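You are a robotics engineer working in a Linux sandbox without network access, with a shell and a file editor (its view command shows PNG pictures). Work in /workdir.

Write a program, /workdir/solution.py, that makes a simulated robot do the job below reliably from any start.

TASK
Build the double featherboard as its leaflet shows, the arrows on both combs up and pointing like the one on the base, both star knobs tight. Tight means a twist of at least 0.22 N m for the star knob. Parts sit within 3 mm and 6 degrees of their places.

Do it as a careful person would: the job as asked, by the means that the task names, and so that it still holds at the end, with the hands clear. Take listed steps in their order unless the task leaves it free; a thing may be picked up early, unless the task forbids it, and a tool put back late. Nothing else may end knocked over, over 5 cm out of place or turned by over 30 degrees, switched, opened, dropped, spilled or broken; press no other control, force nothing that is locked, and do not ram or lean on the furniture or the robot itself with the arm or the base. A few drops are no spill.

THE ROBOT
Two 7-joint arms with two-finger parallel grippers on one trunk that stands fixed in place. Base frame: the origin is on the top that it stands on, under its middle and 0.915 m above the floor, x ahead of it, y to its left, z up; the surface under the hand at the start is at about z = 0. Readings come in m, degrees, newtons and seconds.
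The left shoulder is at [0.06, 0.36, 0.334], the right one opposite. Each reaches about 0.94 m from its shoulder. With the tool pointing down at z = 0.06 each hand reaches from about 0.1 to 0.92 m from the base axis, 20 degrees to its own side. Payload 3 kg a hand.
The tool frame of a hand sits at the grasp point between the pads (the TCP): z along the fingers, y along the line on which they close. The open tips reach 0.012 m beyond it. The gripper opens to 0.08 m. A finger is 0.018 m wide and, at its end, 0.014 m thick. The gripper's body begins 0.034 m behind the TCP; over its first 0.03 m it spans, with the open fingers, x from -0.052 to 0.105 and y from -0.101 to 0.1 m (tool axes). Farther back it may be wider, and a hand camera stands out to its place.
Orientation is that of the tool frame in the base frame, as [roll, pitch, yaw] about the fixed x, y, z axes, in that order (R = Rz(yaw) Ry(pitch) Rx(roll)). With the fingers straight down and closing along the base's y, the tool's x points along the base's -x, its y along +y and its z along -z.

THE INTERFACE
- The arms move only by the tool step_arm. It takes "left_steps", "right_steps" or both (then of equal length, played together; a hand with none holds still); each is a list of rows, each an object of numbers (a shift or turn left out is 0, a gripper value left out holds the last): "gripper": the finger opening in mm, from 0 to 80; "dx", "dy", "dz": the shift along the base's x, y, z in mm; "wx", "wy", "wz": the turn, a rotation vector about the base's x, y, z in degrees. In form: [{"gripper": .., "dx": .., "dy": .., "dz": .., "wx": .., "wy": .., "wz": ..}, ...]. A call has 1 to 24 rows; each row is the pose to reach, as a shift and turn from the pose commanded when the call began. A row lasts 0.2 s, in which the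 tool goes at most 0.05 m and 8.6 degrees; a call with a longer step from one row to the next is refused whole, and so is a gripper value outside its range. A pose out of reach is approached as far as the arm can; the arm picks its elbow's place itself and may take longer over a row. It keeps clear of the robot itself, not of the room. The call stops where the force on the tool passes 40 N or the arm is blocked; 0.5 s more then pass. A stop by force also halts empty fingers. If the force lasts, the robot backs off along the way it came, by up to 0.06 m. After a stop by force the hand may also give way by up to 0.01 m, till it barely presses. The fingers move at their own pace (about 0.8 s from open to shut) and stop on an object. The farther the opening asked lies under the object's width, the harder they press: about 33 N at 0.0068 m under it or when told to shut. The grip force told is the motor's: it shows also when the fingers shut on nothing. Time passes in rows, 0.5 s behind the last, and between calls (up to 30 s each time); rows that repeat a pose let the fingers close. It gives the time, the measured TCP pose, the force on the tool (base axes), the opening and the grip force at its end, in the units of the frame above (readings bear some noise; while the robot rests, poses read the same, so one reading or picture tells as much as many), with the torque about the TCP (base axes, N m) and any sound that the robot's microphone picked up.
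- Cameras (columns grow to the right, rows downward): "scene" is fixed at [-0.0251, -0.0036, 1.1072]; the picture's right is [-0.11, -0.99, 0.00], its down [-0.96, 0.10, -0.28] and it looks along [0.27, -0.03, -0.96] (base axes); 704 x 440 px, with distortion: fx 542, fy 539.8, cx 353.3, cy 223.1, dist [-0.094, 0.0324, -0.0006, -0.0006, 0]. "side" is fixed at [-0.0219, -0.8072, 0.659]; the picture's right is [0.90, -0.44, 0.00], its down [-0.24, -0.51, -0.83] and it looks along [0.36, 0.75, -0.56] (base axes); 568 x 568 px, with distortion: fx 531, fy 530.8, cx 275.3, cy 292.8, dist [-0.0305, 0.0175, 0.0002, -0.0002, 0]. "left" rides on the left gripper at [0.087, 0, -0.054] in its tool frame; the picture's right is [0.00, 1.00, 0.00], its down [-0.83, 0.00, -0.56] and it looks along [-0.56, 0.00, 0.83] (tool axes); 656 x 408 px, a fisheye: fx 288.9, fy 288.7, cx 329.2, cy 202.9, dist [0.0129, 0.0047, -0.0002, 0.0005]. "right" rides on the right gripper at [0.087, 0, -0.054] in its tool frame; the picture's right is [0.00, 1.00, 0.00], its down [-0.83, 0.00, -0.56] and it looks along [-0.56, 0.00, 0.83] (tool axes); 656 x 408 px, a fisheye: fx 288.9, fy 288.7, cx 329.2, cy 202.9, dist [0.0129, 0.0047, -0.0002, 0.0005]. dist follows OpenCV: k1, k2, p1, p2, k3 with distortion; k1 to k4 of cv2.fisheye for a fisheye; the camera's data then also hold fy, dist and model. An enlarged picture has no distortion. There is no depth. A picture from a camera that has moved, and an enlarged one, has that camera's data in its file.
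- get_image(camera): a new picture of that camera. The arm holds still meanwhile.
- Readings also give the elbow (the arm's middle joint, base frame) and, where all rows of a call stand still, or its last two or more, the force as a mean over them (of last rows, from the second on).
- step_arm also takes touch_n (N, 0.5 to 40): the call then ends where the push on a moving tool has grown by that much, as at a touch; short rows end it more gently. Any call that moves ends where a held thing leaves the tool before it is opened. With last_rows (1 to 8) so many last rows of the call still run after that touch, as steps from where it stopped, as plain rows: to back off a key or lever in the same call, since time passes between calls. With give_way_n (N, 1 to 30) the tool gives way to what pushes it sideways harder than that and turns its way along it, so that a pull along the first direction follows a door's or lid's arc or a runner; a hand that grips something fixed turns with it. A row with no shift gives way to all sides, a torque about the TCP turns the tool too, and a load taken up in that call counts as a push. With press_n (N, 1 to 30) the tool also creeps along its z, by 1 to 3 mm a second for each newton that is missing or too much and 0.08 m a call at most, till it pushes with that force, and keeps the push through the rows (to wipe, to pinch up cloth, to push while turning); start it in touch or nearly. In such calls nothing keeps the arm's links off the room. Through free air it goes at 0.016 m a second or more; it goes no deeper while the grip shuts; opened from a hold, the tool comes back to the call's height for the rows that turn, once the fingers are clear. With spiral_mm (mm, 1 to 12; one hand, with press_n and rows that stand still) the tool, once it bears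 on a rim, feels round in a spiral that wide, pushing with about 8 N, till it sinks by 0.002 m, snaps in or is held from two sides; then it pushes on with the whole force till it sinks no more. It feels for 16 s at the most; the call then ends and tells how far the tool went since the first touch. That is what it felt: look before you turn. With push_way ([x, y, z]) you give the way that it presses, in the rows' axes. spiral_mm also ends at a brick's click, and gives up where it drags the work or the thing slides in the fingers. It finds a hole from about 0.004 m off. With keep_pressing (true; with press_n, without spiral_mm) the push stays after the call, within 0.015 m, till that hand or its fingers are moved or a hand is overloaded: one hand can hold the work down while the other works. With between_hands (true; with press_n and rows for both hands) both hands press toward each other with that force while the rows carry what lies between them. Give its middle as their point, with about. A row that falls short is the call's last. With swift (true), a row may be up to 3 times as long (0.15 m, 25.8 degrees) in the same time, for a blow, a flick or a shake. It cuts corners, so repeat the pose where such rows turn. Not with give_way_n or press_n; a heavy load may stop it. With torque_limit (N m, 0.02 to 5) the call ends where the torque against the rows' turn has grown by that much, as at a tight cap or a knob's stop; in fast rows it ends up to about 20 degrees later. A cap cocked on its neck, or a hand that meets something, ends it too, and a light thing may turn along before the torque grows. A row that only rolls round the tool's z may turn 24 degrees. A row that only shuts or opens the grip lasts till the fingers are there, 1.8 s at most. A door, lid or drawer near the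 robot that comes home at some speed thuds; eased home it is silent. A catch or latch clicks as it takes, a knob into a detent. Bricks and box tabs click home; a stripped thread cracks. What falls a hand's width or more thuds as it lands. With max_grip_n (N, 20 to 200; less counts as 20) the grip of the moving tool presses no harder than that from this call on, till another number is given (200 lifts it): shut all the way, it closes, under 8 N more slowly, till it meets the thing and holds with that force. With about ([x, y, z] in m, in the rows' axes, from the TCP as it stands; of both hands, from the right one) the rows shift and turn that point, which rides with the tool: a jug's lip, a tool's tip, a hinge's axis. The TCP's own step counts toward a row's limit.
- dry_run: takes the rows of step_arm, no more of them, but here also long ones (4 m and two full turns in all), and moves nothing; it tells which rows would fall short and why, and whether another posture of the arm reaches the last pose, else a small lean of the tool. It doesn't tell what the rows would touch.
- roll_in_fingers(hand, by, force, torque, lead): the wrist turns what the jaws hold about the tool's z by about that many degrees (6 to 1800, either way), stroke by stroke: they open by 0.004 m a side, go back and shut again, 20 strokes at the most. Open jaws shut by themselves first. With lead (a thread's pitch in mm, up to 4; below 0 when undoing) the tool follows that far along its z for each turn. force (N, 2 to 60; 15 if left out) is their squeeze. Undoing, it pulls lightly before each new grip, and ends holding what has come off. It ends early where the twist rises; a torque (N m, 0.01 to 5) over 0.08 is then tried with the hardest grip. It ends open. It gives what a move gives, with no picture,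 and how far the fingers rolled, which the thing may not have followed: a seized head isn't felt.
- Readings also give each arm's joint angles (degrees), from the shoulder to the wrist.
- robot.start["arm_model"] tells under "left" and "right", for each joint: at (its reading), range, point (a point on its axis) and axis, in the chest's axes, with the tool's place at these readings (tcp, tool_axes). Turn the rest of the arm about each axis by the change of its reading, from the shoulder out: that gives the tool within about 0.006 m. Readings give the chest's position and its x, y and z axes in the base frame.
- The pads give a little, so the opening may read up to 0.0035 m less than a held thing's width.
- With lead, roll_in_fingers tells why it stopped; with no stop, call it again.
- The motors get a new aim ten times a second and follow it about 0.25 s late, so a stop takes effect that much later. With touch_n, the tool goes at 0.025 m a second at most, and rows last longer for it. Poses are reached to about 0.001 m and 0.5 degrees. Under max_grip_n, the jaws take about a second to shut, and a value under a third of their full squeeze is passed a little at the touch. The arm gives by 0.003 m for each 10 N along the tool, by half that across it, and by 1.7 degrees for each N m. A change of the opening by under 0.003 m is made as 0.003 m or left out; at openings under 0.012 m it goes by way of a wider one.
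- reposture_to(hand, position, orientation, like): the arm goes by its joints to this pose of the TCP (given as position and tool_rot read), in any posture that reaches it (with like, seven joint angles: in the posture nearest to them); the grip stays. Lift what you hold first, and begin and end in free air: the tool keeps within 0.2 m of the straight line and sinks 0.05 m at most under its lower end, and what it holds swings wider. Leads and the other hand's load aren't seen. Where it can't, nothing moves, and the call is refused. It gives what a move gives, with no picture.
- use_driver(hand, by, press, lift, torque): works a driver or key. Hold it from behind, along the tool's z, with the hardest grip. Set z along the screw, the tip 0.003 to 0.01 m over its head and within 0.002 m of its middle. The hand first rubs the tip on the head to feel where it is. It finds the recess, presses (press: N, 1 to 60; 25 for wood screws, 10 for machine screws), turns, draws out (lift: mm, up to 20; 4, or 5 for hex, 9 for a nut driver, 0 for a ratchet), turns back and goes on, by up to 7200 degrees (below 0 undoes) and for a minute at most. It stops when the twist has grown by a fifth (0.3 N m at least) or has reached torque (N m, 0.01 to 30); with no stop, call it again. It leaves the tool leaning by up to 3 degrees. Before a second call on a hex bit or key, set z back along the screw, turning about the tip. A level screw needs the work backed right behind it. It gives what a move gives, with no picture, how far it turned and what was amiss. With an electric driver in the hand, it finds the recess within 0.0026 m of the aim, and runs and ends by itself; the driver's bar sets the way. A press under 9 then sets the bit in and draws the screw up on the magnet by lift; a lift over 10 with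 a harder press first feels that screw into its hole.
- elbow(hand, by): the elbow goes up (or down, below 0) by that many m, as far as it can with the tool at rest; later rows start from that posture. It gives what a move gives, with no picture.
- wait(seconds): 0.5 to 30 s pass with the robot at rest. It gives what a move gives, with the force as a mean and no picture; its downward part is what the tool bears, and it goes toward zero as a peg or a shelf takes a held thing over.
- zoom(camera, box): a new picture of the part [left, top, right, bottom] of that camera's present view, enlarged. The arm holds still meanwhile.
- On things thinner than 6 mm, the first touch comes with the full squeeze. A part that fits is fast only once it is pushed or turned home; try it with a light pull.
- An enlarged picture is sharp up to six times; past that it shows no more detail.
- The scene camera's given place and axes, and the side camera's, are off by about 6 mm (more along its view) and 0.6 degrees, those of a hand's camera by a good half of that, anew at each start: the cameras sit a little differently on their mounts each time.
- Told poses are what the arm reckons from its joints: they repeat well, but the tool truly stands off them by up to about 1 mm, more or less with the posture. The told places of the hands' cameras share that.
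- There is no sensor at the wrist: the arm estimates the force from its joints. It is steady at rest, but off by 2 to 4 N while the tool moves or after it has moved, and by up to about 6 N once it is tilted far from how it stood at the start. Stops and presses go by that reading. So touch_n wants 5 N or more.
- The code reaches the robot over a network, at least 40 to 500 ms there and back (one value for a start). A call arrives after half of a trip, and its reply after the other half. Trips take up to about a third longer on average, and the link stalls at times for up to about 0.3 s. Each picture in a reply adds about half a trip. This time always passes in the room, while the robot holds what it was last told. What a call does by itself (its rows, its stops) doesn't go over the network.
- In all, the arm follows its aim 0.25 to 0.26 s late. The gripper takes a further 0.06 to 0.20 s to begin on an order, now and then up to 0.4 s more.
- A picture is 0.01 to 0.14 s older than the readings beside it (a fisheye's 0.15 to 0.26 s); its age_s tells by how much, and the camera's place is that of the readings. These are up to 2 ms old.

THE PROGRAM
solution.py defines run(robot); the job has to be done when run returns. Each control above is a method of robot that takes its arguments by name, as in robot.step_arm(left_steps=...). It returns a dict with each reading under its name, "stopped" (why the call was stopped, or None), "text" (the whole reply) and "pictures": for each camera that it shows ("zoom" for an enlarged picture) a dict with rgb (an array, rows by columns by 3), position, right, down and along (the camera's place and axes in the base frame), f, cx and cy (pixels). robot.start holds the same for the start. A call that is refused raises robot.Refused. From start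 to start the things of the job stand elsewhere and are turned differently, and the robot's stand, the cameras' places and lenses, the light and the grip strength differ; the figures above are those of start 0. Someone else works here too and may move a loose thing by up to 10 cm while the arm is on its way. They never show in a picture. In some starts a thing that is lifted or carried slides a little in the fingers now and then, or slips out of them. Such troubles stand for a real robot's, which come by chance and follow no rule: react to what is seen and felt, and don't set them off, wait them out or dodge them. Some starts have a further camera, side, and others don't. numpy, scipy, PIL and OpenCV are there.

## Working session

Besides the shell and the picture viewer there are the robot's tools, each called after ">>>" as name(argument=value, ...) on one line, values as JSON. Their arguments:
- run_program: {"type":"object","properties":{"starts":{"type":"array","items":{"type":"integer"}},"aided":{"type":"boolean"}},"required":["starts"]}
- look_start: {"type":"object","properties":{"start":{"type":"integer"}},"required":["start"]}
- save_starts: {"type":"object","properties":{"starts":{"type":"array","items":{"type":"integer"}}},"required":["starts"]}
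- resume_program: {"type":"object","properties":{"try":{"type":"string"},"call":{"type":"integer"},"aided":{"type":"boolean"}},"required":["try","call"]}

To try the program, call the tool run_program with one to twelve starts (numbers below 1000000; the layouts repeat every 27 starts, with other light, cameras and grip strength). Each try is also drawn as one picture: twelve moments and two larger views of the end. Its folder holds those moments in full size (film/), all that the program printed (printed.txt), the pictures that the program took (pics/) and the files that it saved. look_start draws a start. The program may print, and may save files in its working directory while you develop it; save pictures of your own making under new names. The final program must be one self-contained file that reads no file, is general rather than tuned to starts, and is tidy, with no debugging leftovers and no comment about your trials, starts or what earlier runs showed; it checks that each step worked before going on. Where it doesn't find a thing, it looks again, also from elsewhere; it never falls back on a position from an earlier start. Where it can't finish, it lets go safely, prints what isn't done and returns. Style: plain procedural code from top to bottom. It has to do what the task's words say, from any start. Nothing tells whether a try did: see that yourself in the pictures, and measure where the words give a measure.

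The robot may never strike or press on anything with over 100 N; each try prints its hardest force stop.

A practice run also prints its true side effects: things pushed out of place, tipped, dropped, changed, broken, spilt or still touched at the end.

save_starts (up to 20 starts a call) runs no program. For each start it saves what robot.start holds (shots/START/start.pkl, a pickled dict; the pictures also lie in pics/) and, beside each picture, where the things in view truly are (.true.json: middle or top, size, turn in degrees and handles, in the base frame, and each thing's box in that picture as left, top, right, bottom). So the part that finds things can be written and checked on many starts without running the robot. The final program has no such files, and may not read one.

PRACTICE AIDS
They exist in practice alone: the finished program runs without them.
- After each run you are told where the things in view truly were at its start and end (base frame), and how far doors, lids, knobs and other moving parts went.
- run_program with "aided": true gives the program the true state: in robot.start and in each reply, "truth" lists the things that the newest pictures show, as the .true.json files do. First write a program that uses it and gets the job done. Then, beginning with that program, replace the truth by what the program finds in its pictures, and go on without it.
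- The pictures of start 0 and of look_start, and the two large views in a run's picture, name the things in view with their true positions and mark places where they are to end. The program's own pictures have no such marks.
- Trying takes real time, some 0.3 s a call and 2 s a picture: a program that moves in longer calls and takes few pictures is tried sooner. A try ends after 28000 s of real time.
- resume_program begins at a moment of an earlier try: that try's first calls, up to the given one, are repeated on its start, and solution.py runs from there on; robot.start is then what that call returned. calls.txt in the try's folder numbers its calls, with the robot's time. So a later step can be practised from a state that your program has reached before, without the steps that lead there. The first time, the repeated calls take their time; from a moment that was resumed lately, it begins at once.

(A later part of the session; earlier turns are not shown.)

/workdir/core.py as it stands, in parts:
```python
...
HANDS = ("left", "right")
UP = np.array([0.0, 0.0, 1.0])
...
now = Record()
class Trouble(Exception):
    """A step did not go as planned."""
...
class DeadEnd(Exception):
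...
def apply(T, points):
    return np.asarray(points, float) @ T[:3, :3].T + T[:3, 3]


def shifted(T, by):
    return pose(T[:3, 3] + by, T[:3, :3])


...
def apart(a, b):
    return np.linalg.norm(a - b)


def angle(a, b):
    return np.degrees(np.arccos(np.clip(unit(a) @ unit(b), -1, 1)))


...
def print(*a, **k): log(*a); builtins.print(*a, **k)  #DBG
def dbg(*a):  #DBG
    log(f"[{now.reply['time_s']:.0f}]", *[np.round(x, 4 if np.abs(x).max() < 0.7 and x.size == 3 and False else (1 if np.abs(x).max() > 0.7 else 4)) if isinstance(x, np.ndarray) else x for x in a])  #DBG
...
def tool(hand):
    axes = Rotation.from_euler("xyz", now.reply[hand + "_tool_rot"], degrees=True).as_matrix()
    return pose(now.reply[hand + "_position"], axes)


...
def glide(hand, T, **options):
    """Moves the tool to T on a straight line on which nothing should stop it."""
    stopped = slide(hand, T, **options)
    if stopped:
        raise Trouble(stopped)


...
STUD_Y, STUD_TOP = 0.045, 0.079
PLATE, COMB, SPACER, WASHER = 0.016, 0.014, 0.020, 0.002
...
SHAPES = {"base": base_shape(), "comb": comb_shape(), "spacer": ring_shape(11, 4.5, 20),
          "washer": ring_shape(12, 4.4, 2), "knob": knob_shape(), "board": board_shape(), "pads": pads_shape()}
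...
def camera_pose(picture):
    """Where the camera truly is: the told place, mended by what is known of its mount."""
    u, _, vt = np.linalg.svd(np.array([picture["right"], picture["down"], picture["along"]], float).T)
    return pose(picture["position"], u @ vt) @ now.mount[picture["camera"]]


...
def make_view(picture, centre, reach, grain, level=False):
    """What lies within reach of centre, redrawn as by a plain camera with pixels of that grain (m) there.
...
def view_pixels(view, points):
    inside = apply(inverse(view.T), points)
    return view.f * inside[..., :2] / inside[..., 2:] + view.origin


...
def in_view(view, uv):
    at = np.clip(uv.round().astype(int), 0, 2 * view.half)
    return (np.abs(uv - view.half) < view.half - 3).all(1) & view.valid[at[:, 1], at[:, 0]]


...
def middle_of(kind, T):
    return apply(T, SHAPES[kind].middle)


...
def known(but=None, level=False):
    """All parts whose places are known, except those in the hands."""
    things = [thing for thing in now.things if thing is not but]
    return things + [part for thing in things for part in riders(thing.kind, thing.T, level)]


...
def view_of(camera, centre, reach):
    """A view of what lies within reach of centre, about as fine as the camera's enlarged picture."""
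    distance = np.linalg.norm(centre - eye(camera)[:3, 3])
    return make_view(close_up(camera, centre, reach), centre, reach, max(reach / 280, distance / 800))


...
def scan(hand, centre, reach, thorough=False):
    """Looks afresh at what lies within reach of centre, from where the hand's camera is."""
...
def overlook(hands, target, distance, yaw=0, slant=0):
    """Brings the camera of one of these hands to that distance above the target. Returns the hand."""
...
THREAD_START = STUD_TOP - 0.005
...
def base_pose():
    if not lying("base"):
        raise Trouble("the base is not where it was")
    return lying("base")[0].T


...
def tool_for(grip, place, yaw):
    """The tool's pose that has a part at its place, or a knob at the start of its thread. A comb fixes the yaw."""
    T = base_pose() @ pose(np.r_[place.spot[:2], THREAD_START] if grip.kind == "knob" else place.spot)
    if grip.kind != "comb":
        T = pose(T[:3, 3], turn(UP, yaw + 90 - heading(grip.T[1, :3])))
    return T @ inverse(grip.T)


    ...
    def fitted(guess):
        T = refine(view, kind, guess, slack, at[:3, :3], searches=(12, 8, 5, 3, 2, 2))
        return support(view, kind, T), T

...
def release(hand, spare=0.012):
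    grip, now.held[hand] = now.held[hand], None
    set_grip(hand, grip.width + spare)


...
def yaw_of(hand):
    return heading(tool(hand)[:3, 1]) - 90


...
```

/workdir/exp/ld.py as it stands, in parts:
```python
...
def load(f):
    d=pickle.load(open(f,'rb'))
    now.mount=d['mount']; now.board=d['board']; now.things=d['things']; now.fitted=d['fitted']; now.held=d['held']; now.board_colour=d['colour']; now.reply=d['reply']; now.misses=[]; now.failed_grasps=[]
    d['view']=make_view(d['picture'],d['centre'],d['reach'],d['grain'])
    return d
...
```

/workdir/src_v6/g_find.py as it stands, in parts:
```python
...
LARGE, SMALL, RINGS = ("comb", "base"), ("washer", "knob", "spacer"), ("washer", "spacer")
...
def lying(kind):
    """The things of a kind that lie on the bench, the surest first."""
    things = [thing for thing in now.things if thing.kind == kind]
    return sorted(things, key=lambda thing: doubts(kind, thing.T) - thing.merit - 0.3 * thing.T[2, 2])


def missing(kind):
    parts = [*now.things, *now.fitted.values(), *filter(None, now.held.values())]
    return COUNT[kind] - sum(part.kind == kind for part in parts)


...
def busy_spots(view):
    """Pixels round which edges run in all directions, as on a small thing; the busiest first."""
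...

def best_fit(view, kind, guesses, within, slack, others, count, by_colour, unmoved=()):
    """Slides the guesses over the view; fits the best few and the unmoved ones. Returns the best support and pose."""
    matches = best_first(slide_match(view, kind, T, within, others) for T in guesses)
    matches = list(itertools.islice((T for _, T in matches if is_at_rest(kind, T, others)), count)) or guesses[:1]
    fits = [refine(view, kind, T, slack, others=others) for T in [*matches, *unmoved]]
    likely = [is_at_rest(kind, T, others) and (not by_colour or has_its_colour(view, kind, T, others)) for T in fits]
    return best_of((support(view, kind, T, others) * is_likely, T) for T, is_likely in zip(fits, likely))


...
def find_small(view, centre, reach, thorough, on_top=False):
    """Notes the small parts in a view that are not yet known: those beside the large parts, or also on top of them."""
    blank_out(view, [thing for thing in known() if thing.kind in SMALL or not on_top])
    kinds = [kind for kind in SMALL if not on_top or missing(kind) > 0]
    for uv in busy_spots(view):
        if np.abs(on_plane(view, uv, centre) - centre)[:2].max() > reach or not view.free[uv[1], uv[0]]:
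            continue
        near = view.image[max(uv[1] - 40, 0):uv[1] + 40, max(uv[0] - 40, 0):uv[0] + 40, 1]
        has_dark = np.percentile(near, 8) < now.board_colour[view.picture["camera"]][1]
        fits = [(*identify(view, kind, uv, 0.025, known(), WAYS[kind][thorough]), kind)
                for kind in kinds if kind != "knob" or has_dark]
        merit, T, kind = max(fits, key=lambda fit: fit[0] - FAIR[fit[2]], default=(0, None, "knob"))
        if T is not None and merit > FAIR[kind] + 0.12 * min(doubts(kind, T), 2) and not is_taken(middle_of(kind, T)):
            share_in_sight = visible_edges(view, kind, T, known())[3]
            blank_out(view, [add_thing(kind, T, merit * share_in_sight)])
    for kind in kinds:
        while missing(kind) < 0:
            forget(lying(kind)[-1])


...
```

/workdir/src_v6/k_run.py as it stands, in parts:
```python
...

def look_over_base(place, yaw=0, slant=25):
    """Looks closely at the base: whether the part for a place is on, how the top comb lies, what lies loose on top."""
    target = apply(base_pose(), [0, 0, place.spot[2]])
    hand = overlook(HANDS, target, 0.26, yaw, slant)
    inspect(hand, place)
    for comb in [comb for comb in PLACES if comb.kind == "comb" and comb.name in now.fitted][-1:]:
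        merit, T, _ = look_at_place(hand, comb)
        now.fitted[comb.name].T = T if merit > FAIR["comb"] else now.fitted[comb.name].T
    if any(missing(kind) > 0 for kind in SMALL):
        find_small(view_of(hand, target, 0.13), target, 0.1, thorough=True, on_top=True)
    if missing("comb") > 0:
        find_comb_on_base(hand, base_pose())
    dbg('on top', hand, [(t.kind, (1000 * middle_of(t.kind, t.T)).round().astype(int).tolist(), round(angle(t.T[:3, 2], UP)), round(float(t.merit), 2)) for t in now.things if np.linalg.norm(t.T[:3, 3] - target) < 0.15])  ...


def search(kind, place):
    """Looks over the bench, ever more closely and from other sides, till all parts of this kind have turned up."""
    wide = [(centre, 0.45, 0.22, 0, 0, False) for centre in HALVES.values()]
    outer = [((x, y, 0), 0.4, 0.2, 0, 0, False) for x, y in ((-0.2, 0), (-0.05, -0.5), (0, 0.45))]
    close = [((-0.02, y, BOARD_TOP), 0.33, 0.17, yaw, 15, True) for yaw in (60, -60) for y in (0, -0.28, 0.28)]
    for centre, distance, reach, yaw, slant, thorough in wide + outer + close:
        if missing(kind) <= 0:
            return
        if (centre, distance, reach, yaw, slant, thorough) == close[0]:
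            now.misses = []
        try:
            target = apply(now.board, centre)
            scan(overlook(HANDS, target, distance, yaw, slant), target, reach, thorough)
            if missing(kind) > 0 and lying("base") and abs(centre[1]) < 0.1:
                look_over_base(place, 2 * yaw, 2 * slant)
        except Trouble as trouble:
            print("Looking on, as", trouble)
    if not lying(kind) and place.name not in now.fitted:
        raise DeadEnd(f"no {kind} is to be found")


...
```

View /workdir/viz/a.png

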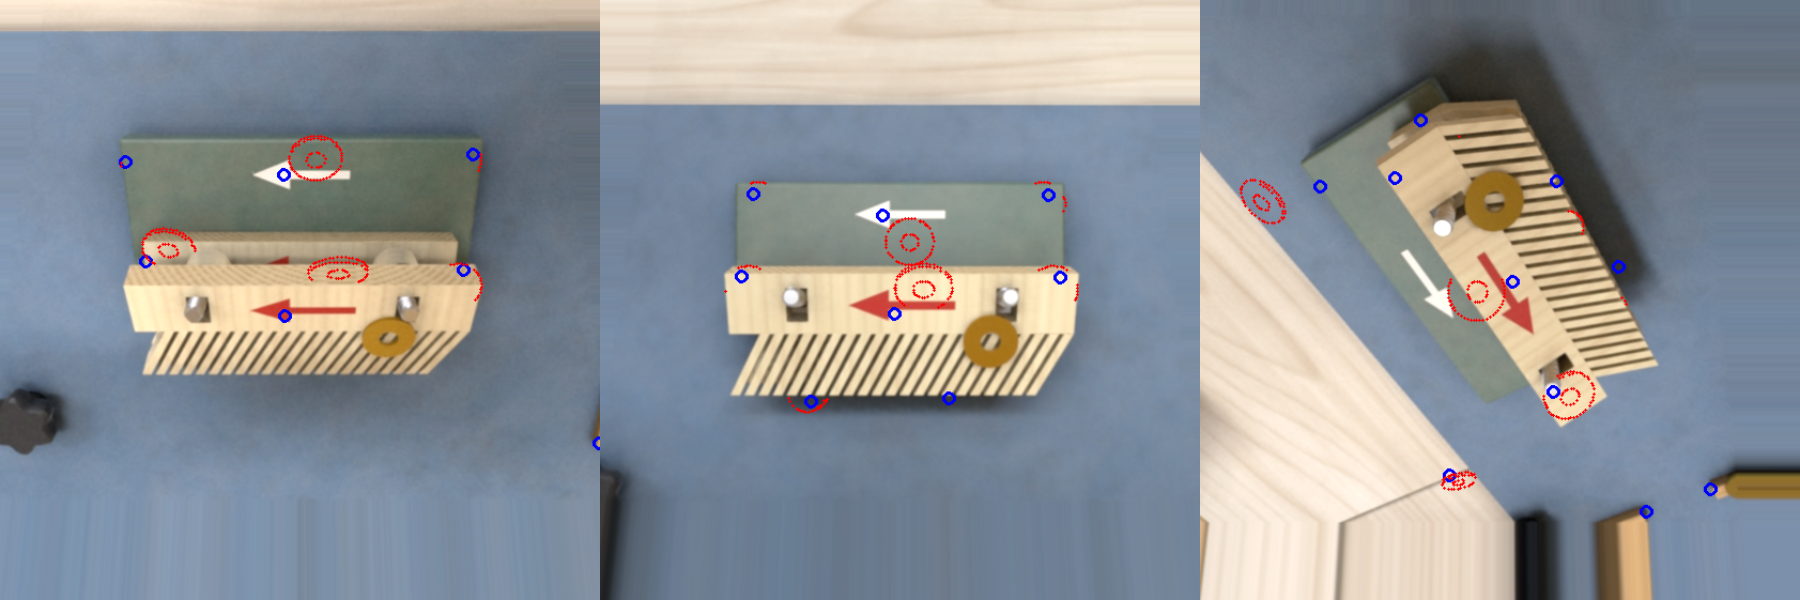

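```bash
cd /workdir; grep -v -E 'stroke|wring|held|lowered|over the stud|seated|fitting (left|right)' runs/040_start163/log.txt | cut -c1-330 | sed -n '10,75p'
```

```text
[91] base right 0.48 at [ 0.3104 -0.0007  0.0121] moved [-0.052  -0.6139  0.4217] yaw 0.0
[91] inspect right lower comb 0.76 True off [ 0.5 -0.   1.8] tilt 9.7 yaw -0.1
[91] plan right spacer plan_fitting lean 0 yaw 30 cost 0 96
[98] hover right spacer 0.89 then 0.87 colour True at [ 0.4621 -0.0115  0.022 ] moved [-0.0665  0.4736 -0.0946] tilt 0
[110] grasp right spacer True opening 0.0211 off [0.5067 0.0717 0.024 ]
[116] base right 0.48 at [ 0.3093 -0.0004  0.0116] moved [-1.1  0.2 -0.5] yaw 0.3
[136] base right 0.45 at [ 0.3095 -0.0002  0.0117] moved [0.1936 0.2165 0.0736] yaw 0.3
[136] inspect right first spacer 0.65 True off [-0.2806  0.0512 -0.1421] tilt 0.2 yaw 0.0
[136] plan left spacer plan_fitting lean 10 yaw -135 cost 49 325
[148] hover left spacer 0.64 then 0.63 colour True at [ 0.2121 -0.3236  0.022 ] moved [ 2.3 -0.4 -0.1] tilt 0
[160] grasp left spacer True opening 0.0211 off [0.0851 0.1068 0.0968]
[171] base left 0.38 at [ 0.3092 -0.0002  0.0118] moved [-0.3751  0.0195  0.1399] yaw -0.2
[174] DROP second spacer 0.013 0.01
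At the second spacer: dropped on purpose
[186] scan right [ 0.322  -0.0356  0.012 ] [('comb', [414, 234, 27], 179, 0.58), ('knob', [363, -394, 12], 1, 0.6), ('washer', [359, -235, 21], 0, 0.81), ('washer', [269, -235, 21], 0, 0.94), ('base', [286, 0, 28], 0, 0.62), ('knob', [452, -73, 24], 1, 0.57)]
[195] base right 0.55 at [ 0.3094 -0.0001  0.0122] moved [ 0.5318 -0.3728  0.4918] yaw 0.2
[195] inspect right second spacer 0.07 False off [ 0.5502 -0.1013  0.1636] tilt 0.4 yaw 0.0
[195] on top right [('base', [286, 0, 28], 0, 0.62)]
[208] scan left [0.3334 0.19   0.012 ] [('knob', [363, -394, 12], 1, 0.6), ('washer', [359, -235, 21], 0, 0.81), ('washer', [269, -235, 21], 0, 0.94), ('knob', [452, -73, 24], 1, 0.57), ('comb', [414, 234, 27], 179, 0.57), ('base', [286, -1, 28], 0, 0.38)]
[226] scan right [ 0.332 -0.25   0.012] [('comb', [414, 234, 27], 179, 0.57), ('base', [286, -1, 28], 0, 0.38), ('spacer', [301, -388, 23], 91, 0.36), ('knob', [363, -394, 12], 1, 0.58), ('washer', [359, -235, 21], 0, 0.83), ('knob', [452, -73, 24], 0, 0.57), ('washer', [269, -235, 21], 0, 0.95)]
[226] plan right spacer plan_setting_down lean 31 yaw -180 cost 56 266
[252] hover right spacer 0.15 then 0.15 colour True at [ 0.2452 -0.3946  0.0112] moved [-56.   -6.4 -11.8] tilt 89
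At the second spacer: the spacer is not where it was
[261] scan right [ 0.3012 -0.3881  0.012 ] [('comb', [414, 234, 27], 179, 0.57), ('base', [286, -1, 28], 0, 0.38), ('knob', [452, -73, 24], 0, 0.57), ('knob', [363, -394, 12], 3, 0.54), ('washer', [359, -235, 21], 0, 0.72), ('washer', [268, -232, 13], 1, 0.88)]
[277] scan left [0.3334 0.19   0.012 ] [('knob', [452, -73, 24], 0, 0.57), ('knob', [363, -394, 12], 3, 0.54), ('washer', [359, -235, 21], 0, 0.72), ('washer', [268, -232, 13], 1, 0.88), ('comb', [414, 234, 28], 179, 0.57), ('base', [286, -1, 28], 0, 0.37)]
[298] scan right [ 0.332 -0.25   0.012] [('comb', [414, 234, 28], 179, 0.57), ('base', [286, -1, 28], 0, 0.37), ('knob', [363, -394, 12], 1, 0.6), ('washer', [359, -235, 21], 0, 0.81), ('knob', [452, -73, 24], 0, 0.55), ('washer', [269, -235, 21], 0, 0.94)]
[314] scan right [ 0.1578  0.0005 -0.    ] [('comb', [414, 234, 28], 179, 0.57), ('knob', [363, -394, 12], 1, 0.6), ('washer', [359, -235, 21], 0, 0.81), ('knob', [452, -73, 24], 0, 0.55), ('washer', [269, -235, 21], 0, 0.94), ('base', [286, 0, 28], 0, 0.6), ('spacer', [191, -133, 11], 91, 0.34)]
[314] plan right spacer plan_setting_down lean 28 yaw -180 cost 88 263
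[332] hover right spacer 0.23 then 0.23 colour False at [ 0.2022 -0.1334  0.0225] moved [10.7 -0.4 11.5] tilt 89
At the second spacer: the spacer is not where it was
[342] scan right [ 0.1914 -0.1329  0.012 ] [('comb', [414, 234, 28], 179, 0.57), ('knob', [363, -394, 12], 1, 0.6), ('knob', [452, -73, 24], 0, 0.55), ('base', [286, 0, 28], 0, 0.54), ('spacer', [193, -138, 11], 91, 0.47), ('washer', [359, -235, 21], 0, 0.58), ('washer', [269, -235, 21], 2, 0.65)]
[356] base right 0.54 at [ 0.3094 -0.0005  0.012 ] moved [ 0.4095 -0.2002 -0.1373] yaw 0.4
[356] inspect right second spacer 0.06 False off [ 0.5385 -0.3856  0.1612] tilt 0.3 yaw -0.0
[356] on top right [('base', [286, -1, 28], 0, 0.54)]
[356] plan left spacer plan_setting_down lean 1 yaw -180 cost 117 332
[367] hover left spacer 0.15 then 0.15 colour False at [ 0.1994 -0.1382  0.0231] moved [ 6.3  0.3 12. ] tilt 91
At the second spacer: the spacer is not where it was
[378] scan right [ 0.1931 -0.1385  0.012 ] [('comb', [414, 234, 28], 179, 0.57), ('knob', [363, -394, 12], 1, 0.6), ('knob', [452, -73, 24], 0, 0.55), ('base', [286, 0, 28], 0, 0.57), ('washer', [362, -237, 13], 2, 0.61), ('washer', [269, -235, 21], 1, 0.65)]
[392] base right 0.61 at [ 0.3092 -0.0004  0.0124] moved [ 0.4765 -0.4313  0.2249] yaw -0.0
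[392] inspect right second spacer 0.03 False off [ 1.9 -0.4  1.5] tilt 5.7 yaw 0.0
[392] on top right [('base', [286, 0, 28], 0, 0.57)]
[405] scan left [0.3334 0.19   0.012 ] [('knob', [363, -394, 12], 1, 0.6), ('knob', [452, -73, 24], 0, 0.55), ('washer', [362, -237, 13], 2, 0.61), ('washer', [269, -235, 21], 1, 0.65), ('comb', [414, 234, 28], 179, 0.55), ('base', [286, -1, 28], 0, 0.38)]
[426] scan right [ 0.332 -0.25   0.012] [('comb', [414, 234, 28], 179, 0.55), ('base', [286, -1, 28], 0, 0.38), ('knob', [363, -394, 12], 2, 0.6), ('washer', [359, -235, 21], 0, 0.83), ('knob', [452, -73, 24], 0, 0.57), ('washer', [269, -235, 21], 0, 0.95)]
[442] scan right [ 0.1578  0.0005 -0.    ] [('comb', [414, 234, 28], 179, 0.55), ('knob', [363, -394, 12], 2, 0.6), ('washer', [359, -235, 21], 0, 0.83), ('knob', [452, -73, 24], 0, 0.57), ('washer', [269, -235, 21], 0, 0.95), ('base', [286, 0, 28], 0, 0.57)]
[452] base right 0.73 at [ 0.3091 -0.0007  0.0118] moved [ 0.3376 -0.2727 -0.1863] yaw 0.2
[452] inspect right second spacer 0.09 False off [ 0.4689 -0.3304  0.0659] tilt 0.8 yaw -0.0
[452] on top right [('base', [286, -1, 28], 0, 0.57), ('spacer', [322, -36, 52], 1, 0.7)]
[452] plan right spacer plan_fitting lean 0 yaw 60 cost 53 118
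[464] hover right spacer 0.61 then 0.61 colour True at [ 0.3229 -0.036   0.0517] moved [ 0.8  0.1 -0.1] tilt 0
[476] grasp right spacer True opening 0.0209 off [ 0.4 -0.8  0. ]
[482] base right 0.45 at [ 0.3099 -0.0006  0.012 ] moved [0.7 0.1 0.1] yaw -0.0
[502] base right 0.48 at [ 0.3092 -0.0006  0.0121] moved [-0.6444 -0.01    0.1493] yaw 0.0
[502] inspect right second spacer 0.66 True off [ 0.5079  0.0623 -0.2002] tilt 0.0 yaw -0.0
[502] plan left comb plan_handover lean 1 yaw -90 cost 0 230
[511] hover left comb 0.69 then 0.69 colour True at [0.4159 0.2352 0.027 ] moved [ 1.7  0.8 -0.9] tilt 180
[525] grasp left comb True opening 0.0552 off [-0.1226  0.0173 -0.144 ]
[549] grasp right comb True opening 0.0552 off [ 0.0492  0.6598 -0.5339]
[564] base right 0.34 at [ 0.3103 -0.0008  0.0119] moved [ 1.1 -0.1 -0.2] yaw -0.1
[568] DROP upper comb -0.008 -0.018
At the upper comb: dropped on purpose
[576] scan right [ 0.3156 -0.0182  0.012 ] [('knob', [363, -394, 12], 2, 0.6), ('washer', [359, -235, 21], 0, 0.83), ('washer', [269, -235, 21], 0, 0.95), ('base', [286, 0, 28], 0, 0.56), ('comb', [422, 13, 19], 180, 0.62), ('knob', [469, -73, 27], 52, 0.49)]
[587] base right 0.53 at [ 0.3091 -0.0004  0.0122] moved [ 0.2042 -0.0887  0.5038] yaw 0.3
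[587] inspect right upper comb 0.07 False off [-0.2 -0.2  3.9] tilt 18.4 yaw 0.2
[587] on top right [('base', [286, -1, 28], 0, 0.56), ('comb', [422, 13, 19], 180, 0.62)]
[587] plan left comb plan_handover lean 0 yaw -70 cost 59 277
[600] hover left comb 0.69 then 0.69 colour True at [0.4238 0.0133 0.019 ] moved [1.3 0.7 0.2] tilt 180
```

```bash
cd /workdir; python3 - <<'E'
p='src/g_find.py'; s=open(p).read()
old='''def best_fit(view, kind, guesses'''
new='''def spots_on_combs(view):
    """Pixels all over the combs, whose feathers keep a small thing on top from standing out."""
    grid = list(itertools.product((0, 0.028), np.linspace(-0.06, 0.06, 5), [COMB]))
    uv = view_pixels(view, np.reshape([apply(thing.T, grid) for thing in known() if thing.kind == "comb"], (-1, 3)))
    return uv[in_view(view, uv)].astype(int)


def best_fit(view, kind, guesses'''
assert old in s; s=s.replace(old,new,1)
old='''    for uv in busy_spots(view):
        if np.abs('''
new='''    for uv in [*busy_spots(view), *(spots_on_combs(view) if on_top else ())]:
        if np.abs('''
assert old in s; s=s.replace(old,new,1)
open(p,'w').write(s)
E
python3 build.py; cd exp; cat > o2.py <<'E'
from ld import *
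import time,re,os
files=[]
for log in sorted(glob.glob('/workdir/runs/0[34]*/log.txt')):
    for l in open(log):
        m=re.match(r'\[(\d+)\] on top',l)
        if m:
            g=sorted(glob.glob(os.path.dirname(log)+f'/v*_{m.group(1)}_base.pkl'))
            if g: files.append((g[-1],l.strip()))
part=int(sys.argv[1])
for f,l in files[part::2]:
    try: d=load(f)
    except Exception as e: print(f,e); continue
    if not lying('base'): continue
    lying('base')[0].T=d['items'][0][1]
    if not any(missing(k)>0 for k in SMALL): continue
    z=max([0.016]+[p.spot[2] for p in now.fitted.values()])
    target=apply(base_pose(),[0,0,z+0.01])
    out=[]
    for grid in (False,True):
        keep=list(now.things); n=len(keep)
        view=make_view(d['picture'],target,0.13,max(0.13/280,np.linalg.norm(target-camera_pose(d['picture'])[:3,3])/800))
        old=core.spots_on_combs
        if not grid: core.spots_on_combs=lambda v:[]
        t=time.time(); find_small(view,target,0.1,True,True); core.spots_on_combs=old
        out.append(([(t.kind,(1000*middle_of(t.kind,t.T)).round().astype(int).tolist(),round(angle(t.T[:3,2],UP)),round(float(t.merit),2)) for t in now.things if not any(t is k for k in keep)],round(time.time()-t)))
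        now.things=keep
    print(f[14:-9],[k for k in SMALL if missing(k)>0],out,flush=True)
E
export OMP_NUM_THREADS=1 OPENBLAS_NUM_THREADS=1; (python3 o2.py 0 > o2a.txt & python3 o2.py 1 > o2b.txt; wait) 2>&1 | tail; cat o2a.txt o2b.txt | sort
```

```text
036_start117/v002_88 ['washer'] [([], 1), ([], 1)]
036_start128/v043_477 ['knob'] [([('knob', [389, -19, 27], 47, 0.37)], 19), ([('knob', [389, -19, 27], 47, 0.37)], 51)]
036_start128/v046_541 ['knob'] [([], 8), ([], 34)]
036_start128/v049_590 ['knob'] [([], 7), ([], 39)]
036_start128/v053_657 ['knob'] [([('knob', [389, -19, 27], 47, 0.31)], 20), ([('knob', [389, -19, 27], 47, 0.31)], 47)]
036_start128/v056_723 ['knob'] [([], 6), ([], 29)]
036_start128/v059_776 ['knob'] [([], 9), ([], 46)]
039_start147/v016_182 ['spacer'] [([], 4), ([], 9)]
040_start159/v023_296 ['spacer'] [([('spacer', [327, -37, 57], 6, 0.39)], 4), ([('spacer', [327, -37, 57], 6, 0.39)], 10)]
040_start159/v043_499 ['washer'] [([('washer', [276, 47, 29], 2, 0.82)], 1), ([('washer', [276, 47, 29], 2, 0.82)], 3)]
040_start159/v046_552 ['washer'] [([('washer', [278, 17, 29], 2, 0.84)], 1), ([('washer', [278, 17, 29], 2, 0.84)], 4)]
040_start159/v074_985 ['knob'] [([('knob', [326, 61, 86], 6, 0.29)], 19), ([('knob', [326, 61, 86], 6, 0.29)], 38)]
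040_start160/v021_276 ['spacer'] [([('spacer', [218, 104, 39], 90, 0.69)], 2), ([('spacer', [218, 104, 39], 90, 0.69)], 10)]
040_start160/v055_634 ['washer'] [([('washer', [264, -11, 80], 16, 0.49)], 1), ([('washer', [264, -11, 80], 16, 0.49)], 3)]
040_start161/v052_514 ['washer'] [([('washer', [332, 52, 77], 17, 0.42)], 1), ([('washer', [332, 52, 77], 17, 0.42)], 4)]
040_start161/v078_866 ['knob'] [([], 20), ([('knob', [337, 31, 88], 6, 0.34)], 36)]
040_start162/v079_895 ['washer'] [([], 1), ([('washer', [326, 38, 79], 18, 0.55)], 4)]
040_start162/v082_964 ['washer'] [([], 1), ([('washer', [329, 38, 80], 17, 0.45)], 2)]
040_start162/v085_1006 ['washer'] [([], 1), ([('washer', [331, 38, 78], 17, 0.5)], 3)]
040_start162/v088_1102 ['washer'] [([], 1), ([('washer', [331, 42, 78], 17, 0.59)], 2)]
040_start162/v096_1286 ['washer'] [([], 1), ([('washer', [330, 39, 73], 15, 0.28)], 3)]
040_start162/v099_1326 ['washer'] [([], 1), ([], 3)]
040_start162/v102_1417 ['washer'] [([], 1), ([], 3)]
040_start163/v016_195 ['spacer'] [([('spacer', [300, -58, 61], 69, 0.38)], 4), ([('spacer', [319, -35, 55], 7, 0.31)], 8)]
040_start163/v025_392 ['spacer'] [([('spacer', [322, -36, 52], 1, 0.36)], 4), ([('spacer', [322, -36, 52], 1, 0.36)], 8)]
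040_start163/v028_452 ['spacer'] [([('spacer', [322, -36, 51], 1, 0.72)], 3), ([('spacer', [322, -36, 51], 1, 0.72)], 6)]
040_start163/v096_1344 ['knob'] [([('knob', [343, 39, 79], 2, 0.34)], 21), ([('knob', [343, 39, 79], 2, 0.34)], 48)]
040_start164/v055_741 ['washer'] [([], 1), ([('washer', [315, 29, 80], 13, 0.42)], 4)]
040_start164/v058_805 ['washer'] [([('washer', [314, 30, 78], 18, 0.42)], 1), ([('washer', [314, 30, 78], 18, 0.42)], 3)]
040_start165/v042_453 ['washer'] [([('washer', [229, 104, 29], 2, 0.85)], 1), ([('washer', [229, 104, 29], 2, 0.85)], 4)]
040_start166/v026_330 ['spacer'] [([('spacer', [273, 72, 57], 7, 0.48)], 4), ([('spacer', [273, 72, 57], 7, 0.48)], 8)]
040_start166/v050_568 ['washer'] [([], 1), ([('washer', [277, 52, 78], 15, 0.39)], 2)]
040_start166/v065_693 ['knob'] [([('knob', [226, 46, 46], 90, 0.5)], 13), ([('knob', [226, 46, 46], 90, 0.5)], 43)]
```

```bash
cd /workdir; python3 - <<'E'
p='src/k_run.py'; s=open(p).read()
old='''def look_over_base(place, yaw=0, slant=25):'''
new='''def look_on_top(hand, target):
    """Notes the small parts that are missing, if they have come down on the large ones round the target."""
    if any(missing(kind) > 0 for kind in SMALL):
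        find_small(view_of(hand, target, 0.13), target, 0.1, thorough=True, on_top=True)


def look_over_base(place, yaw=0, slant=25):'''
assert old in s; s=s.replace(old,new,1)
old='''    if any(missing(kind) > 0 for kind in SMALL):
        find_small(view_of(hand, target, 0.13), target, 0.1, thorough=True, on_top=True)
    if missing("comb") > 0:'''
new='''    look_on_top(hand, target)
    if missing("comb") > 0:'''
assert old in s; s=s.replace(old,new,1)
old='''            scan(overlook(HANDS, target, distance, yaw, slant), target, reach, thorough)
'''
new='''            hand = overlook(HANDS, target, distance, yaw, slant)
            scan(hand, target, reach, thorough)
            for comb in lying("comb"):
                if thorough and apart(comb.T[:3, 3], target) < reach:
                    look_on_top(hand, middle_of("comb", comb.T))
'''
assert old in s; s=s.replace(old,new,1)
open(p,'w').write(s)
E
cat > exp/drops2.py <<'E'
_thread = thread_on_stud
_run = run
def thread_on_stud(hand, place, plan):
    todo = now.drops.get(place.name)
    if todo:
        dx, dy = todo.pop(0)
        grip = now.held[hand]
        seat = tool_for(grip, place, yaw_of(hand))
        at = shifted(seat, (STUD_TOP + 0.022 - (THREAD_START if grip.kind == "knob" else place.spot[2])) * UP + [dx, dy, 0])
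        if place.name == "first spacer":
            goal = middle_of("comb", lying("comb")[0].T) + [dx / 2, dy, 0.022]
            at = shifted(tool(hand), goal - apply(tool(hand) @ grip.T, SHAPES[grip.kind].middle))
            glide(hand, shifted(at, 0.1 * UP))
        glide(hand, at)
        dbg('DROP', place.name, dx, dy)
        now.spot = apply(tool(hand) @ grip.T, SHAPES[grip.kind].middle)
        release(hand, 0.016)
        raise Trouble("dropped on purpose")
    return _thread(hand, place, plan)
def run(robot):
    r = np.random.default_rng(int(abs(robot.start['left_position'][0] * 1e4 + robot.start['right_position'][1] * 1e5)))
    pick = lambda lo, hi: [(round(r.uniform(lo, hi), 3), round(r.uniform(-0.02, 0.02), 3))]
    now.drops = {"first spacer": pick(-0.02, 0.02), "second spacer": pick(0.0, 0.025), "first washer": pick(0.012, 0.028), "second washer": pick(0.005, 0.028), "first knob": pick(0.005, 0.03)}
    print(now.drops)
    _run(robot)
E
python3 build.py exp/drops2.py; python3 -c "import solution"
```

```text
(no output)
```

>>> run_program(starts=[167,168,169,170,171,172])

```text
start 167: the program ran to its end; ended at 1335 s after 761 calls; force stops 0; side effects: none; picture: runs/041_start167/film.png
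truly, at the start (base frame, m): maple featherboard comb middle [0.235, 0.284, 0.027], turned -90.0 degrees; aluminium spacer middle [0.455, -0.032, 0.022], turned 143.0 degrees; brass washer middle [0.22, -0.185, 0.021], turned 180.0 degrees; maple featherboard comb middle [0.365, 0.284, 0.027], turned -90.0 degrees; aluminium spacer middle [0.313, -0.287, 0.022], turned 113.0 degrees; brass washer middle [0.31, -0.185, 0.021], turned 180.0 degrees; star knob middle [0.393, -0.298, 0.024], turned 76.0 degrees; star knob middle [0.446, -0.088, 0.024], turned -107.0 degrees; ear defenders middle [0.53, -0.466, 0.041], turned -90.0 degrees; fixings box latch middle [0.414, -0.641, 0.141], turned to 0.0 degrees (shut 0.0, open 100.0); hinge middle [0.48, -0.695, 0.093], turned -90.0 degrees; steel bench weight middle [0.27, -0.591, 0.101], turned -90.0 degrees; trivet leaflet middle [0.581, -0.15, 0.133], turned -90.0 degrees; dowel box lid middle [0.27, -0.591, 0.068], turned -96.0 degrees; fixings box lid middle [0.48, -0.791, 0.15], turned -90.0 degrees; dowel box middle [0.27, -0.591, 0.03], turned -96.0 degrees
truly, at the end (base frame, m): maple featherboard comb middle [0.276, 0.049, 0.035], turned -90.0 degrees; aluminium spacer middle [0.261, 0.096, 0.052], turned 106.0 degrees; brass washer middle [0.261, 0.095, 0.077], turned 72.0 degrees; maple featherboard comb middle [0.276, 0.049, 0.069], turned -92.0 degrees; aluminium spacer middle [0.26, 0.006, 0.052], turned 142.0 degrees; brass washer middle [0.26, 0.006, 0.077], turned -132.0 degrees; star knob middle [0.261, 0.006, 0.09], turned -49.0 degrees; star knob middle [0.261, 0.096, 0.09], turned -35.0 degrees; fixings box latch middle [0.414, -0.641, 0.141], turned to 0.0 degrees (shut 0.0, open 100.0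); ear defenders middle [0.53, -0.466, 0.041], turned -90.0 degrees; featherboard leaflet middle [0.581, 0.29, 0.133], turned -90.0 degrees; steel bench weight middle [0.27, -0.591, 0.101], turned -90.0 degrees; dowel box lid middle [0.27, -0.591, 0.068], turned -96.0 degrees; hinge middle [0.48, -0.695, 0.093], turned -90.0 degrees; dowel box middle [0.27, -0.591, 0.03], turned -96.0 degrees; trivet leaflet middle [0.581, -0.15, 0.133], turned -90.0 degrees
truly, parts that move: fixings box latch turns from 0 (shut) to 100 (open) degrees: 0 at the start, 0 to 0 on the way, 0 at the end
{'first spacer': [(-0.014, 0.003)], 'second spacer': [(0.01, 0.005)], 'first washer': [(0.026, -0.012)], 'second washer': [(0.014, -0.01)], 'first knob': [(0.02, -0.019)]}
At the first spacer: dropped on purpose
At the second spacer: dropped on purpose
At the first washer: dropped on purpose
At the second washer: dropped on purpose
At the first knob: dropped on purpose
The featherboard is built and both knobs are tight.

start 168: the program ran to its end; ended at 1123 s after 713 calls; force stops 0; side effects: none; picture: runs/041_start168/film.png
truly, at the start (base frame, m): maple featherboard comb middle [0.285, 0.234, 0.027], turned -90.0 degrees; aluminium spacer middle [0.335, -0.404, 0.011], turned -175.0 degrees; brass washer middle [0.27, -0.235, 0.021], turned 180.0 degrees; maple featherboard comb middle [0.415, 0.234, 0.027], turned -90.0 degrees; aluminium spacer middle [0.414, 0.112, 0.022], turned -52.0 degrees; brass washer middle [0.36, -0.235, 0.021], turned 180.0 degrees; star knob middle [0.431, -0.274, 0.024], turned 50.0 degrees; star knob middle [0.241, -0.317, 0.024], turned 80.0 degrees; featherboard leaflet middle [0.631, 0.245, 0.133], turned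 -89.0 degrees; trivet leaflet middle [0.631, -0.2, 0.133], turned -90.0 degrees; ear defenders middle [0.58, -0.516, 0.041], turned -90.0 degrees; blue kit board middle [0.36, 0.0, 0.01], turned -90.0 degrees; fixings box latch middle [0.464, -0.691, 0.141], turned to 0.0 degrees (shut 0.0, open 100.0); featherboard base middle [0.287, 0.0, 0.051], turned -90.0 degrees
truly, at the end (base frame, m): maple featherboard comb middle [0.325, -0.001, 0.035], turned -90.0 degrees; aluminium spacer middle [0.31, 0.045, 0.052], turned -89.0 degrees; brass washer middle [0.27, -0.235, 0.021], turned 180.0 degrees; maple featherboard comb middle [0.415, 0.234, 0.027], turned -90.0 degrees; aluminium spacer middle [0.41, 0.242, 0.044], turned 10.0 degrees; brass washer middle [0.36, -0.235, 0.021], turned 180.0 degrees; star knob middle [0.431, -0.274, 0.024], turned 50.0 degrees; star knob middle [0.241, -0.317, 0.024], turned 80.0 degrees; fixings box latch middle [0.464, -0.691, 0.141], turned to 0.0 degrees (shut 0.0, open 100.0); steel bench weight middle [0.32, -0.641, 0.101], turned -90.0 degrees; ear defenders middle [0.58, -0.516, 0.041], turned -90.0 degrees; dowel box lid middle [0.32, -0.641, 0.068], turned -96.0 degrees; featherboard leaflet middle [0.631, 0.245, 0.133], turned -89.0 degrees; trivet leaflet middle [0.631, -0.2, 0.133], turned -90.0 degrees; dowel box middle [0.32, -0.641, 0.03], turned -96.0 degrees
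truly, parts that move: fixings box latch turns from 0 (shut) to 100 (open) degrees: 0 at the start, 0 to 0 on the way, 0 at the end
{'first spacer': [(-0.012, 0.007)], 'second spacer': [(0.017, -0.015)], 'first washer': [(0.019, -0.012)], 'second washer': [(0.008, 0.018)], 'first knob': [(0.007, 0.017)]}
At the first spacer: dropped on purpose
At the second spacer: the spacer is not where it was
At the second spacer: the spacer is not where it was
At the second spacer: no hand can take the spacer at [0.295 0.018 0.051], so it was pushed
At the second spacer: the spacer is not where it was
At the second spacer: the spacer is not where it was
At the second spacer: the spacer is not where it was
At the second spacer: the spacer is not where it was
At the second spacer: the spacer is not where it was
At the second spacer: the spacer is not where it was
At the second spacer: the spacer is not where it was
At the second spacer: the spacer is not where it was
At the second spacer: the spacer is not where it was
At the second spacer: the spacer is not where it was
At the second spacer: the spacer is not where it was
Stopping: the second spacer kept going wrong
Not done: the second spacer is not fitted, the upper comb is not fitted, the first washer is not fitted, the second washer is not fitted, the first knob is not fitted, the second knob is not fitted, the first knob is not tight, the second knob is not tight

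start 169: the program ran to its end; ended at 1378 s after 791 calls; force stops 0; side effects: none; picture: runs/041_start169/film.png
truly, at the start (base frame, m): maple featherboard comb middle [0.285, 0.334, 0.027], turned -90.0 degrees; aluminium spacer middle [0.319, -0.016, 0.022], turned 31.0 degrees; brass washer middle [0.27, -0.135, 0.021], turned 180.0 degrees; maple featherboard comb middle [0.415, 0.334, 0.027], turned -90.0 degrees; aluminium spacer middle [0.325, 0.229, 0.022], turned 37.0 degrees; brass washer middle [0.36, -0.135, 0.021], turned 180.0 degrees; star knob middle [0.239, -0.27, 0.024], turned -1.0 degrees; star knob middle [0.433, 0.012, 0.024], turned 38.0 degrees; trivet leaflet middle [0.631, -0.1, 0.133], turned -90.0 degrees; featherboard leaflet middle [0.638, 0.361, 0.133], turned -91.0 degrees; blue kit board middle [0.36, 0.1, 0.01], turned -90.0 degrees; featherboard base middle [0.287, 0.1, 0.051], turned -90.0 degrees; ear defenders middle [0.58, -0.416, 0.041], turned -90.0 degrees
truly, at the end (base frame, m): maple featherboard comb middle [0.327, 0.1, 0.035], turned -89.0 degrees; aluminium spacer middle [0.312, 0.146, 0.052], turned -87.0 degrees; brass washer middle [0.312, 0.146, 0.077], turned 179.0 degrees; maple featherboard comb middle [0.328, 0.1, 0.069], turned -91.0 degrees; aluminium spacer middle [0.313, 0.056, 0.052], turned 66.0 degrees; brass washer middle [0.313, 0.056, 0.077], turned -90.0 degrees; star knob middle [0.312, 0.145, 0.09], turned 20.0 degrees; star knob middle [0.313, 0.055, 0.09], turned -50.0 degrees; fixings box latch middle [0.464, -0.591, 0.141], turned to 0.0 degrees (shut 0.0, open 100.0); steel bench weight middle [0.32, -0.541, 0.101], turned -90.0 degrees; dowel box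 lid middle [0.32, -0.541, 0.068], turned -96.0 degrees; ear defenders middle [0.58, -0.416, 0.041], turned -90.0 degrees; featherboard leaflet middle [0.638, 0.361, 0.133], turned -91.0 degrees; hinge middle [0.53, -0.645, 0.093], turned -90.0 degrees; dowel box middle [0.32, -0.541, 0.03], turned -96.0 degrees; fixings box lid middle [0.53, -0.741, 0.15], turned -90.0 degrees
truly, parts that move: fixings box latch turns from 0 (shut) to 100 (open) degrees: 0 at the start, 0 to 0 on the way, 0 at the end
{'first spacer': [(0.01, -0.019)], 'second spacer': [(0.003, -0.002)], 'first washer': [(0.018, -0.013)], 'second washer': [(0.006, -0.018)], 'first knob': [(0.029, 0.013)]}
At the first spacer: dropped on purpose
At the second spacer: dropped on purpose
At the first washer: dropped on purpose
At the second washer: dropped on purpose
At the first knob: dropped on purpose
The featherboard is built and both knobs are tight.

start 170: the program ran to its end; ended at 1629 s after 802 calls; force stops 0; side effects: none; picture: runs/041_start170/film.png
truly, at the start (base frame, m): maple featherboard comb middle [0.285, 0.284, 0.027], turned -90.0 degrees; aluminium spacer middle [0.188, -0.127, 0.011], turned 90.0 degrees; brass washer middle [0.27, -0.185, 0.021], turned -180.0 degrees; maple featherboard comb middle [0.415, 0.284, 0.027], turned -90.0 degrees; aluminium spacer middle [0.193, 0.099, 0.01], turned -54.0 degrees; brass washer middle [0.36, -0.185, 0.021], turned -180.0 degrees; star knob middle [0.424, -0.113, 0.024], turned 62.0 degrees; star knob middle [0.452, -0.039, 0.024], turned 97.0 degrees; trivet leaflet middle [0.631, -0.15, 0.133], turned -90.0 degrees; featherboard leaflet middle [0.631, 0.29, 0.133], turned -90.0 degrees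; blue kit board middle [0.36, 0.05, 0.01], turned -90.0 degrees; ear defenders middle [0.58, -0.466, 0.041], turned -90.0 degrees; featherboard base middle [0.287, 0.05, 0.051], turned -90.0 degrees
truly, at the end (base frame, m): maple featherboard comb middle [0.324, 0.049, 0.035], turned -89.0 degrees; aluminium spacer middle [0.308, 0.095, 0.052], turned -23.0 degrees; brass washer middle [0.526, 0.1, 0.015], turned -3.0 degrees; maple featherboard comb middle [0.324, 0.049, 0.068], turned -89.0 degrees; aluminium spacer middle [0.309, 0.005, 0.052], turned 100.0 degrees; brass washer middle [0.308, 0.095, 0.081], turned 164.0 degrees; star knob middle [0.424, -0.113, 0.024], turned 62.0 degrees; star knob middle [0.452, -0.039, 0.024], turned 97.0 degrees; fixings box latch middle [0.464, -0.641, 0.141], turned to 0.0 degrees (shut 0.0, open 100.0); steel bench weight middle [0.32, -0.591, 0.101], turned -90.0 degrees; ear defenders middle [0.58, -0.466, 0.041], turned -90.0 degrees; dowel box lid middle [0.32, -0.591, 0.068], turned -96.0 degrees; featherboard leaflet middle [0.631, 0.29, 0.133], turned -90.0 degrees; dowel box middle [0.32, -0.591, 0.03], turned -96.0 degrees; fixings box lid middle [0.53, -0.791, 0.15], turned -90.0 degrees; trivet leaflet middle [0.631, -0.15, 0.133], turned -90.0 degrees
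truly, parts that move: fixings box latch turns from 0 (shut) to 100 (open) degrees: 0 at the start, 0 to 0 on the way, 0 at the end
{'first spacer': [(0.0, -0.017)], 'second spacer': [(0.003, 0.007)], 'first washer': [(0.024, 0.019)], 'second washer': [(0.018, -0.003)], 'first knob': [(0.02, -0.013)]}
At the first spacer: dropped on purpose
At the second spacer: the spacer is not where it was
At the second spacer: the spacer can neither be taken nor pushed clear
At the second spacer: the spacer is not where it was
At the second spacer: dropped on purpose
At the first washer: dropped on purpose
At the first washer: a washer slipped out of the left hand
Stopping: no washer is to be found
Not done: the second washer is not fitted, the first knob is not fitted, the second knob is not fitted, the first knob is not tight, the second knob is not tight

start 171: the program ran to its end; ended at 1345 s after 856 calls; force stops 0; side effects: none; picture: runs/041_start171/film.png
truly, at the start (base frame, m): maple featherboard comb middle [0.235, 0.334, 0.027], turned -90.0 degrees; aluminium spacer middle [0.419, 0.208, 0.022], turned 130.0 degrees; brass washer middle [0.22, -0.135, 0.021], turned 180.0 degrees; maple featherboard comb middle [0.365, 0.334, 0.027], turned -90.0 degrees; aluminium spacer middle [0.162, 0.237, 0.022], turned 18.0 degrees; brass washer middle [0.31, -0.135, 0.021], turned 180.0 degrees; star knob middle [0.349, -0.274, 0.024], turned -2.0 degrees; star knob middle [0.37, -0.157, 0.024], turned -123.0 degrees; trivet leaflet middle [0.581, -0.1, 0.133], turned -90.0 degrees; featherboard leaflet middle [0.581, 0.34, 0.133], turned -90.0 degrees; ear defenders middle [0.53, -0.416, 0.041], turned -90.0 degrees; blue kit board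 middle [0.31, 0.1, 0.01], turned -90.0 degrees; featherboard base middle [0.237, 0.1, 0.051], turned -90.0 degrees
truly, at the end (base frame, m): maple featherboard comb middle [0.275, 0.1, 0.035], turned -90.0 degrees; aluminium spacer middle [0.26, 0.144, 0.052], turned 131.0 degrees; brass washer middle [0.22, -0.135, 0.021], turned 180.0 degrees; maple featherboard comb middle [0.365, 0.334, 0.027], turned -90.0 degrees; aluminium spacer middle [0.37, 0.347, 0.044], turned -103.0 degrees; brass washer middle [0.31, -0.135, 0.021], turned 180.0 degrees; star knob middle [0.349, -0.274, 0.024], turned -2.0 degrees; star knob middle [0.37, -0.157, 0.024], turned -123.0 degrees; fixings box latch middle [0.414, -0.591, 0.141], turned to 0.0 degrees (shut 0.0, open 100.0); steel bench weight middle [0.27, -0.541, 0.101], turned -90.0 degrees; featherboard leaflet middle [0.581, 0.34, 0.133], turned -90.0 degrees; ear defenders middle [0.53, -0.416, 0.041], turned -90.0 degrees; dowel box lid middle [0.27, -0.541, 0.068], turned -96.0 degrees; hinge middle [0.48, -0.645, 0.093], turned -90.0 degrees; fixings box lid middle [0.48, -0.741, 0.15], turned -90.0 degrees; dowel box middle [0.27, -0.541, 0.03], turned -96.0 degrees
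truly, parts that move: fixings box latch turns from 0 (shut) to 100 (open) degrees: 0 at the start, 0 to 0 on the way, 0 at the end
{'first spacer': [(0.008, 0.013)], 'second spacer': [(0.024, -0.011)], 'first washer': [(0.023, -0.001)], 'second washer': [(0.016, -0.012)], 'first knob': [(0.022, 0.011)]}
At the lower comb: a comb slipped out of the right hand
At the first spacer: dropped on purpose
At the second spacer: the spacer is not where it was
At the second spacer: the spacer can neither be taken nor pushed clear
At the second spacer: the spacer is not where it was
At the second spacer: the spacer is not where it was
At the second spacer: the spacer is not where it was
At the second spacer: the spacer is not where it was
At the second spacer: the left arm has no room where it is to go
At the second spacer: the spacer is not where it was
At the second spacer: the spacer is not where it was
At the second spacer: the spacer is not where it was
At the second spacer: the spacer is not where it was
At the second spacer: the spacer is not where it was
At the second spacer: the spacer is not where it was
At the second spacer: the spacer is not where it was
Stopping: the second spacer kept going wrong
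Not done: the second spacer is not fitted, the upper comb is not fitted, the first washer is not fitted, the second washer is not fitted, the first knob is not fitted, the second knob is not fitted, the first knob is not tight, the second knob is not tight

start 172: the program ran to its end; ended at 1313 s after 814 calls; force stops 0; side effects: none; picture: runs/041_start172/film.png
truly, at the start (base frame, m): maple featherboard comb middle [0.285, 0.384, 0.027], turned -90.0 degrees; aluminium spacer middle [0.494, 0.226, 0.022], turned 54.0 degrees; brass washer middle [0.27, -0.085, 0.021], turned -180.0 degrees; maple featherboard comb middle [0.415, 0.384, 0.027], turned -90.0 degrees; aluminium spacer middle [0.206, -0.199, 0.022], turned -157.0 degrees; brass washer middle [0.36, -0.085, 0.021], turned -180.0 degrees; star knob middle [0.174, 0.039, 0.018], turned 102.0 degrees; star knob middle [0.26, -0.179, 0.024], turned 57.0 degrees; featherboard leaflet middle [0.641, 0.418, 0.133], turned -90.0 degrees; trivet leaflet middle [0.631, -0.05, 0.133], turned -90.0 degrees; ear defenders middle [0.58, -0.366, 0.041], turned -90.0 degrees; blue kit board middle [0.36, 0.15, 0.01], turned -90.0 degrees
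truly, at the end (base frame, m): maple featherboard comb middle [0.325, 0.147, 0.035], turned -90.0 degrees; aluminium spacer middle [0.31, 0.194, 0.052], turned -127.0 degrees; brass washer middle [0.31, 0.194, 0.077], turned 138.0 degrees; maple featherboard comb middle [0.325, 0.147, 0.069], turned -93.0 degrees; aluminium spacer middle [0.31, 0.104, 0.052], turned 42.0 degrees; brass washer middle [0.31, 0.104, 0.077], turned -101.0 degrees; star knob middle [0.31, 0.104, 0.09], turned 118.0 degrees; star knob middle [0.311, 0.194, 0.09], turned 148.0 degrees; fixings box latch middle [0.464, -0.541, 0.141], turned to 0.0 degrees (shut 0.0, open 100.0); steel bench weight middle [0.32, -0.491, 0.101], turned -90.0 degrees; dowel box lid middle [0.32, -0.491, 0.068], turned -96.0 degrees; hinge middle [0.53, -0.595, 0.093], turned -90.0 degrees; ear defenders middle [0.58, -0.366, 0.041], turned -90.0 degrees; featherboard leaflet middle [0.641, 0.418, 0.133], turned -90.0 degrees; fixings box lid middle [0.53, -0.691, 0.15], turned -90.0 degrees; dowel box middle [0.32, -0.491, 0.03], turned -96.0 degrees
truly, parts that move: fixings box latch turns from 0 (shut) to 100 (open) degrees: 0 at the start, 0 to 0 on the way, 0 at the end
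{'first spacer': [(-0.011, -0.005)], 'second spacer': [(0.024, -0.019)], 'first washer': [(0.025, -0.003)], 'second washer': [(0.018, 0.003)], 'first knob': [(0.014, 0.007)]}
At the first spacer: the arm fell short
At the second spacer: dropped on purpose
At the first washer: dropped on purpose
At the second washer: dropped on purpose
At the first knob: dropped on purpose
The featherboard is built and both knobs are tight.
```

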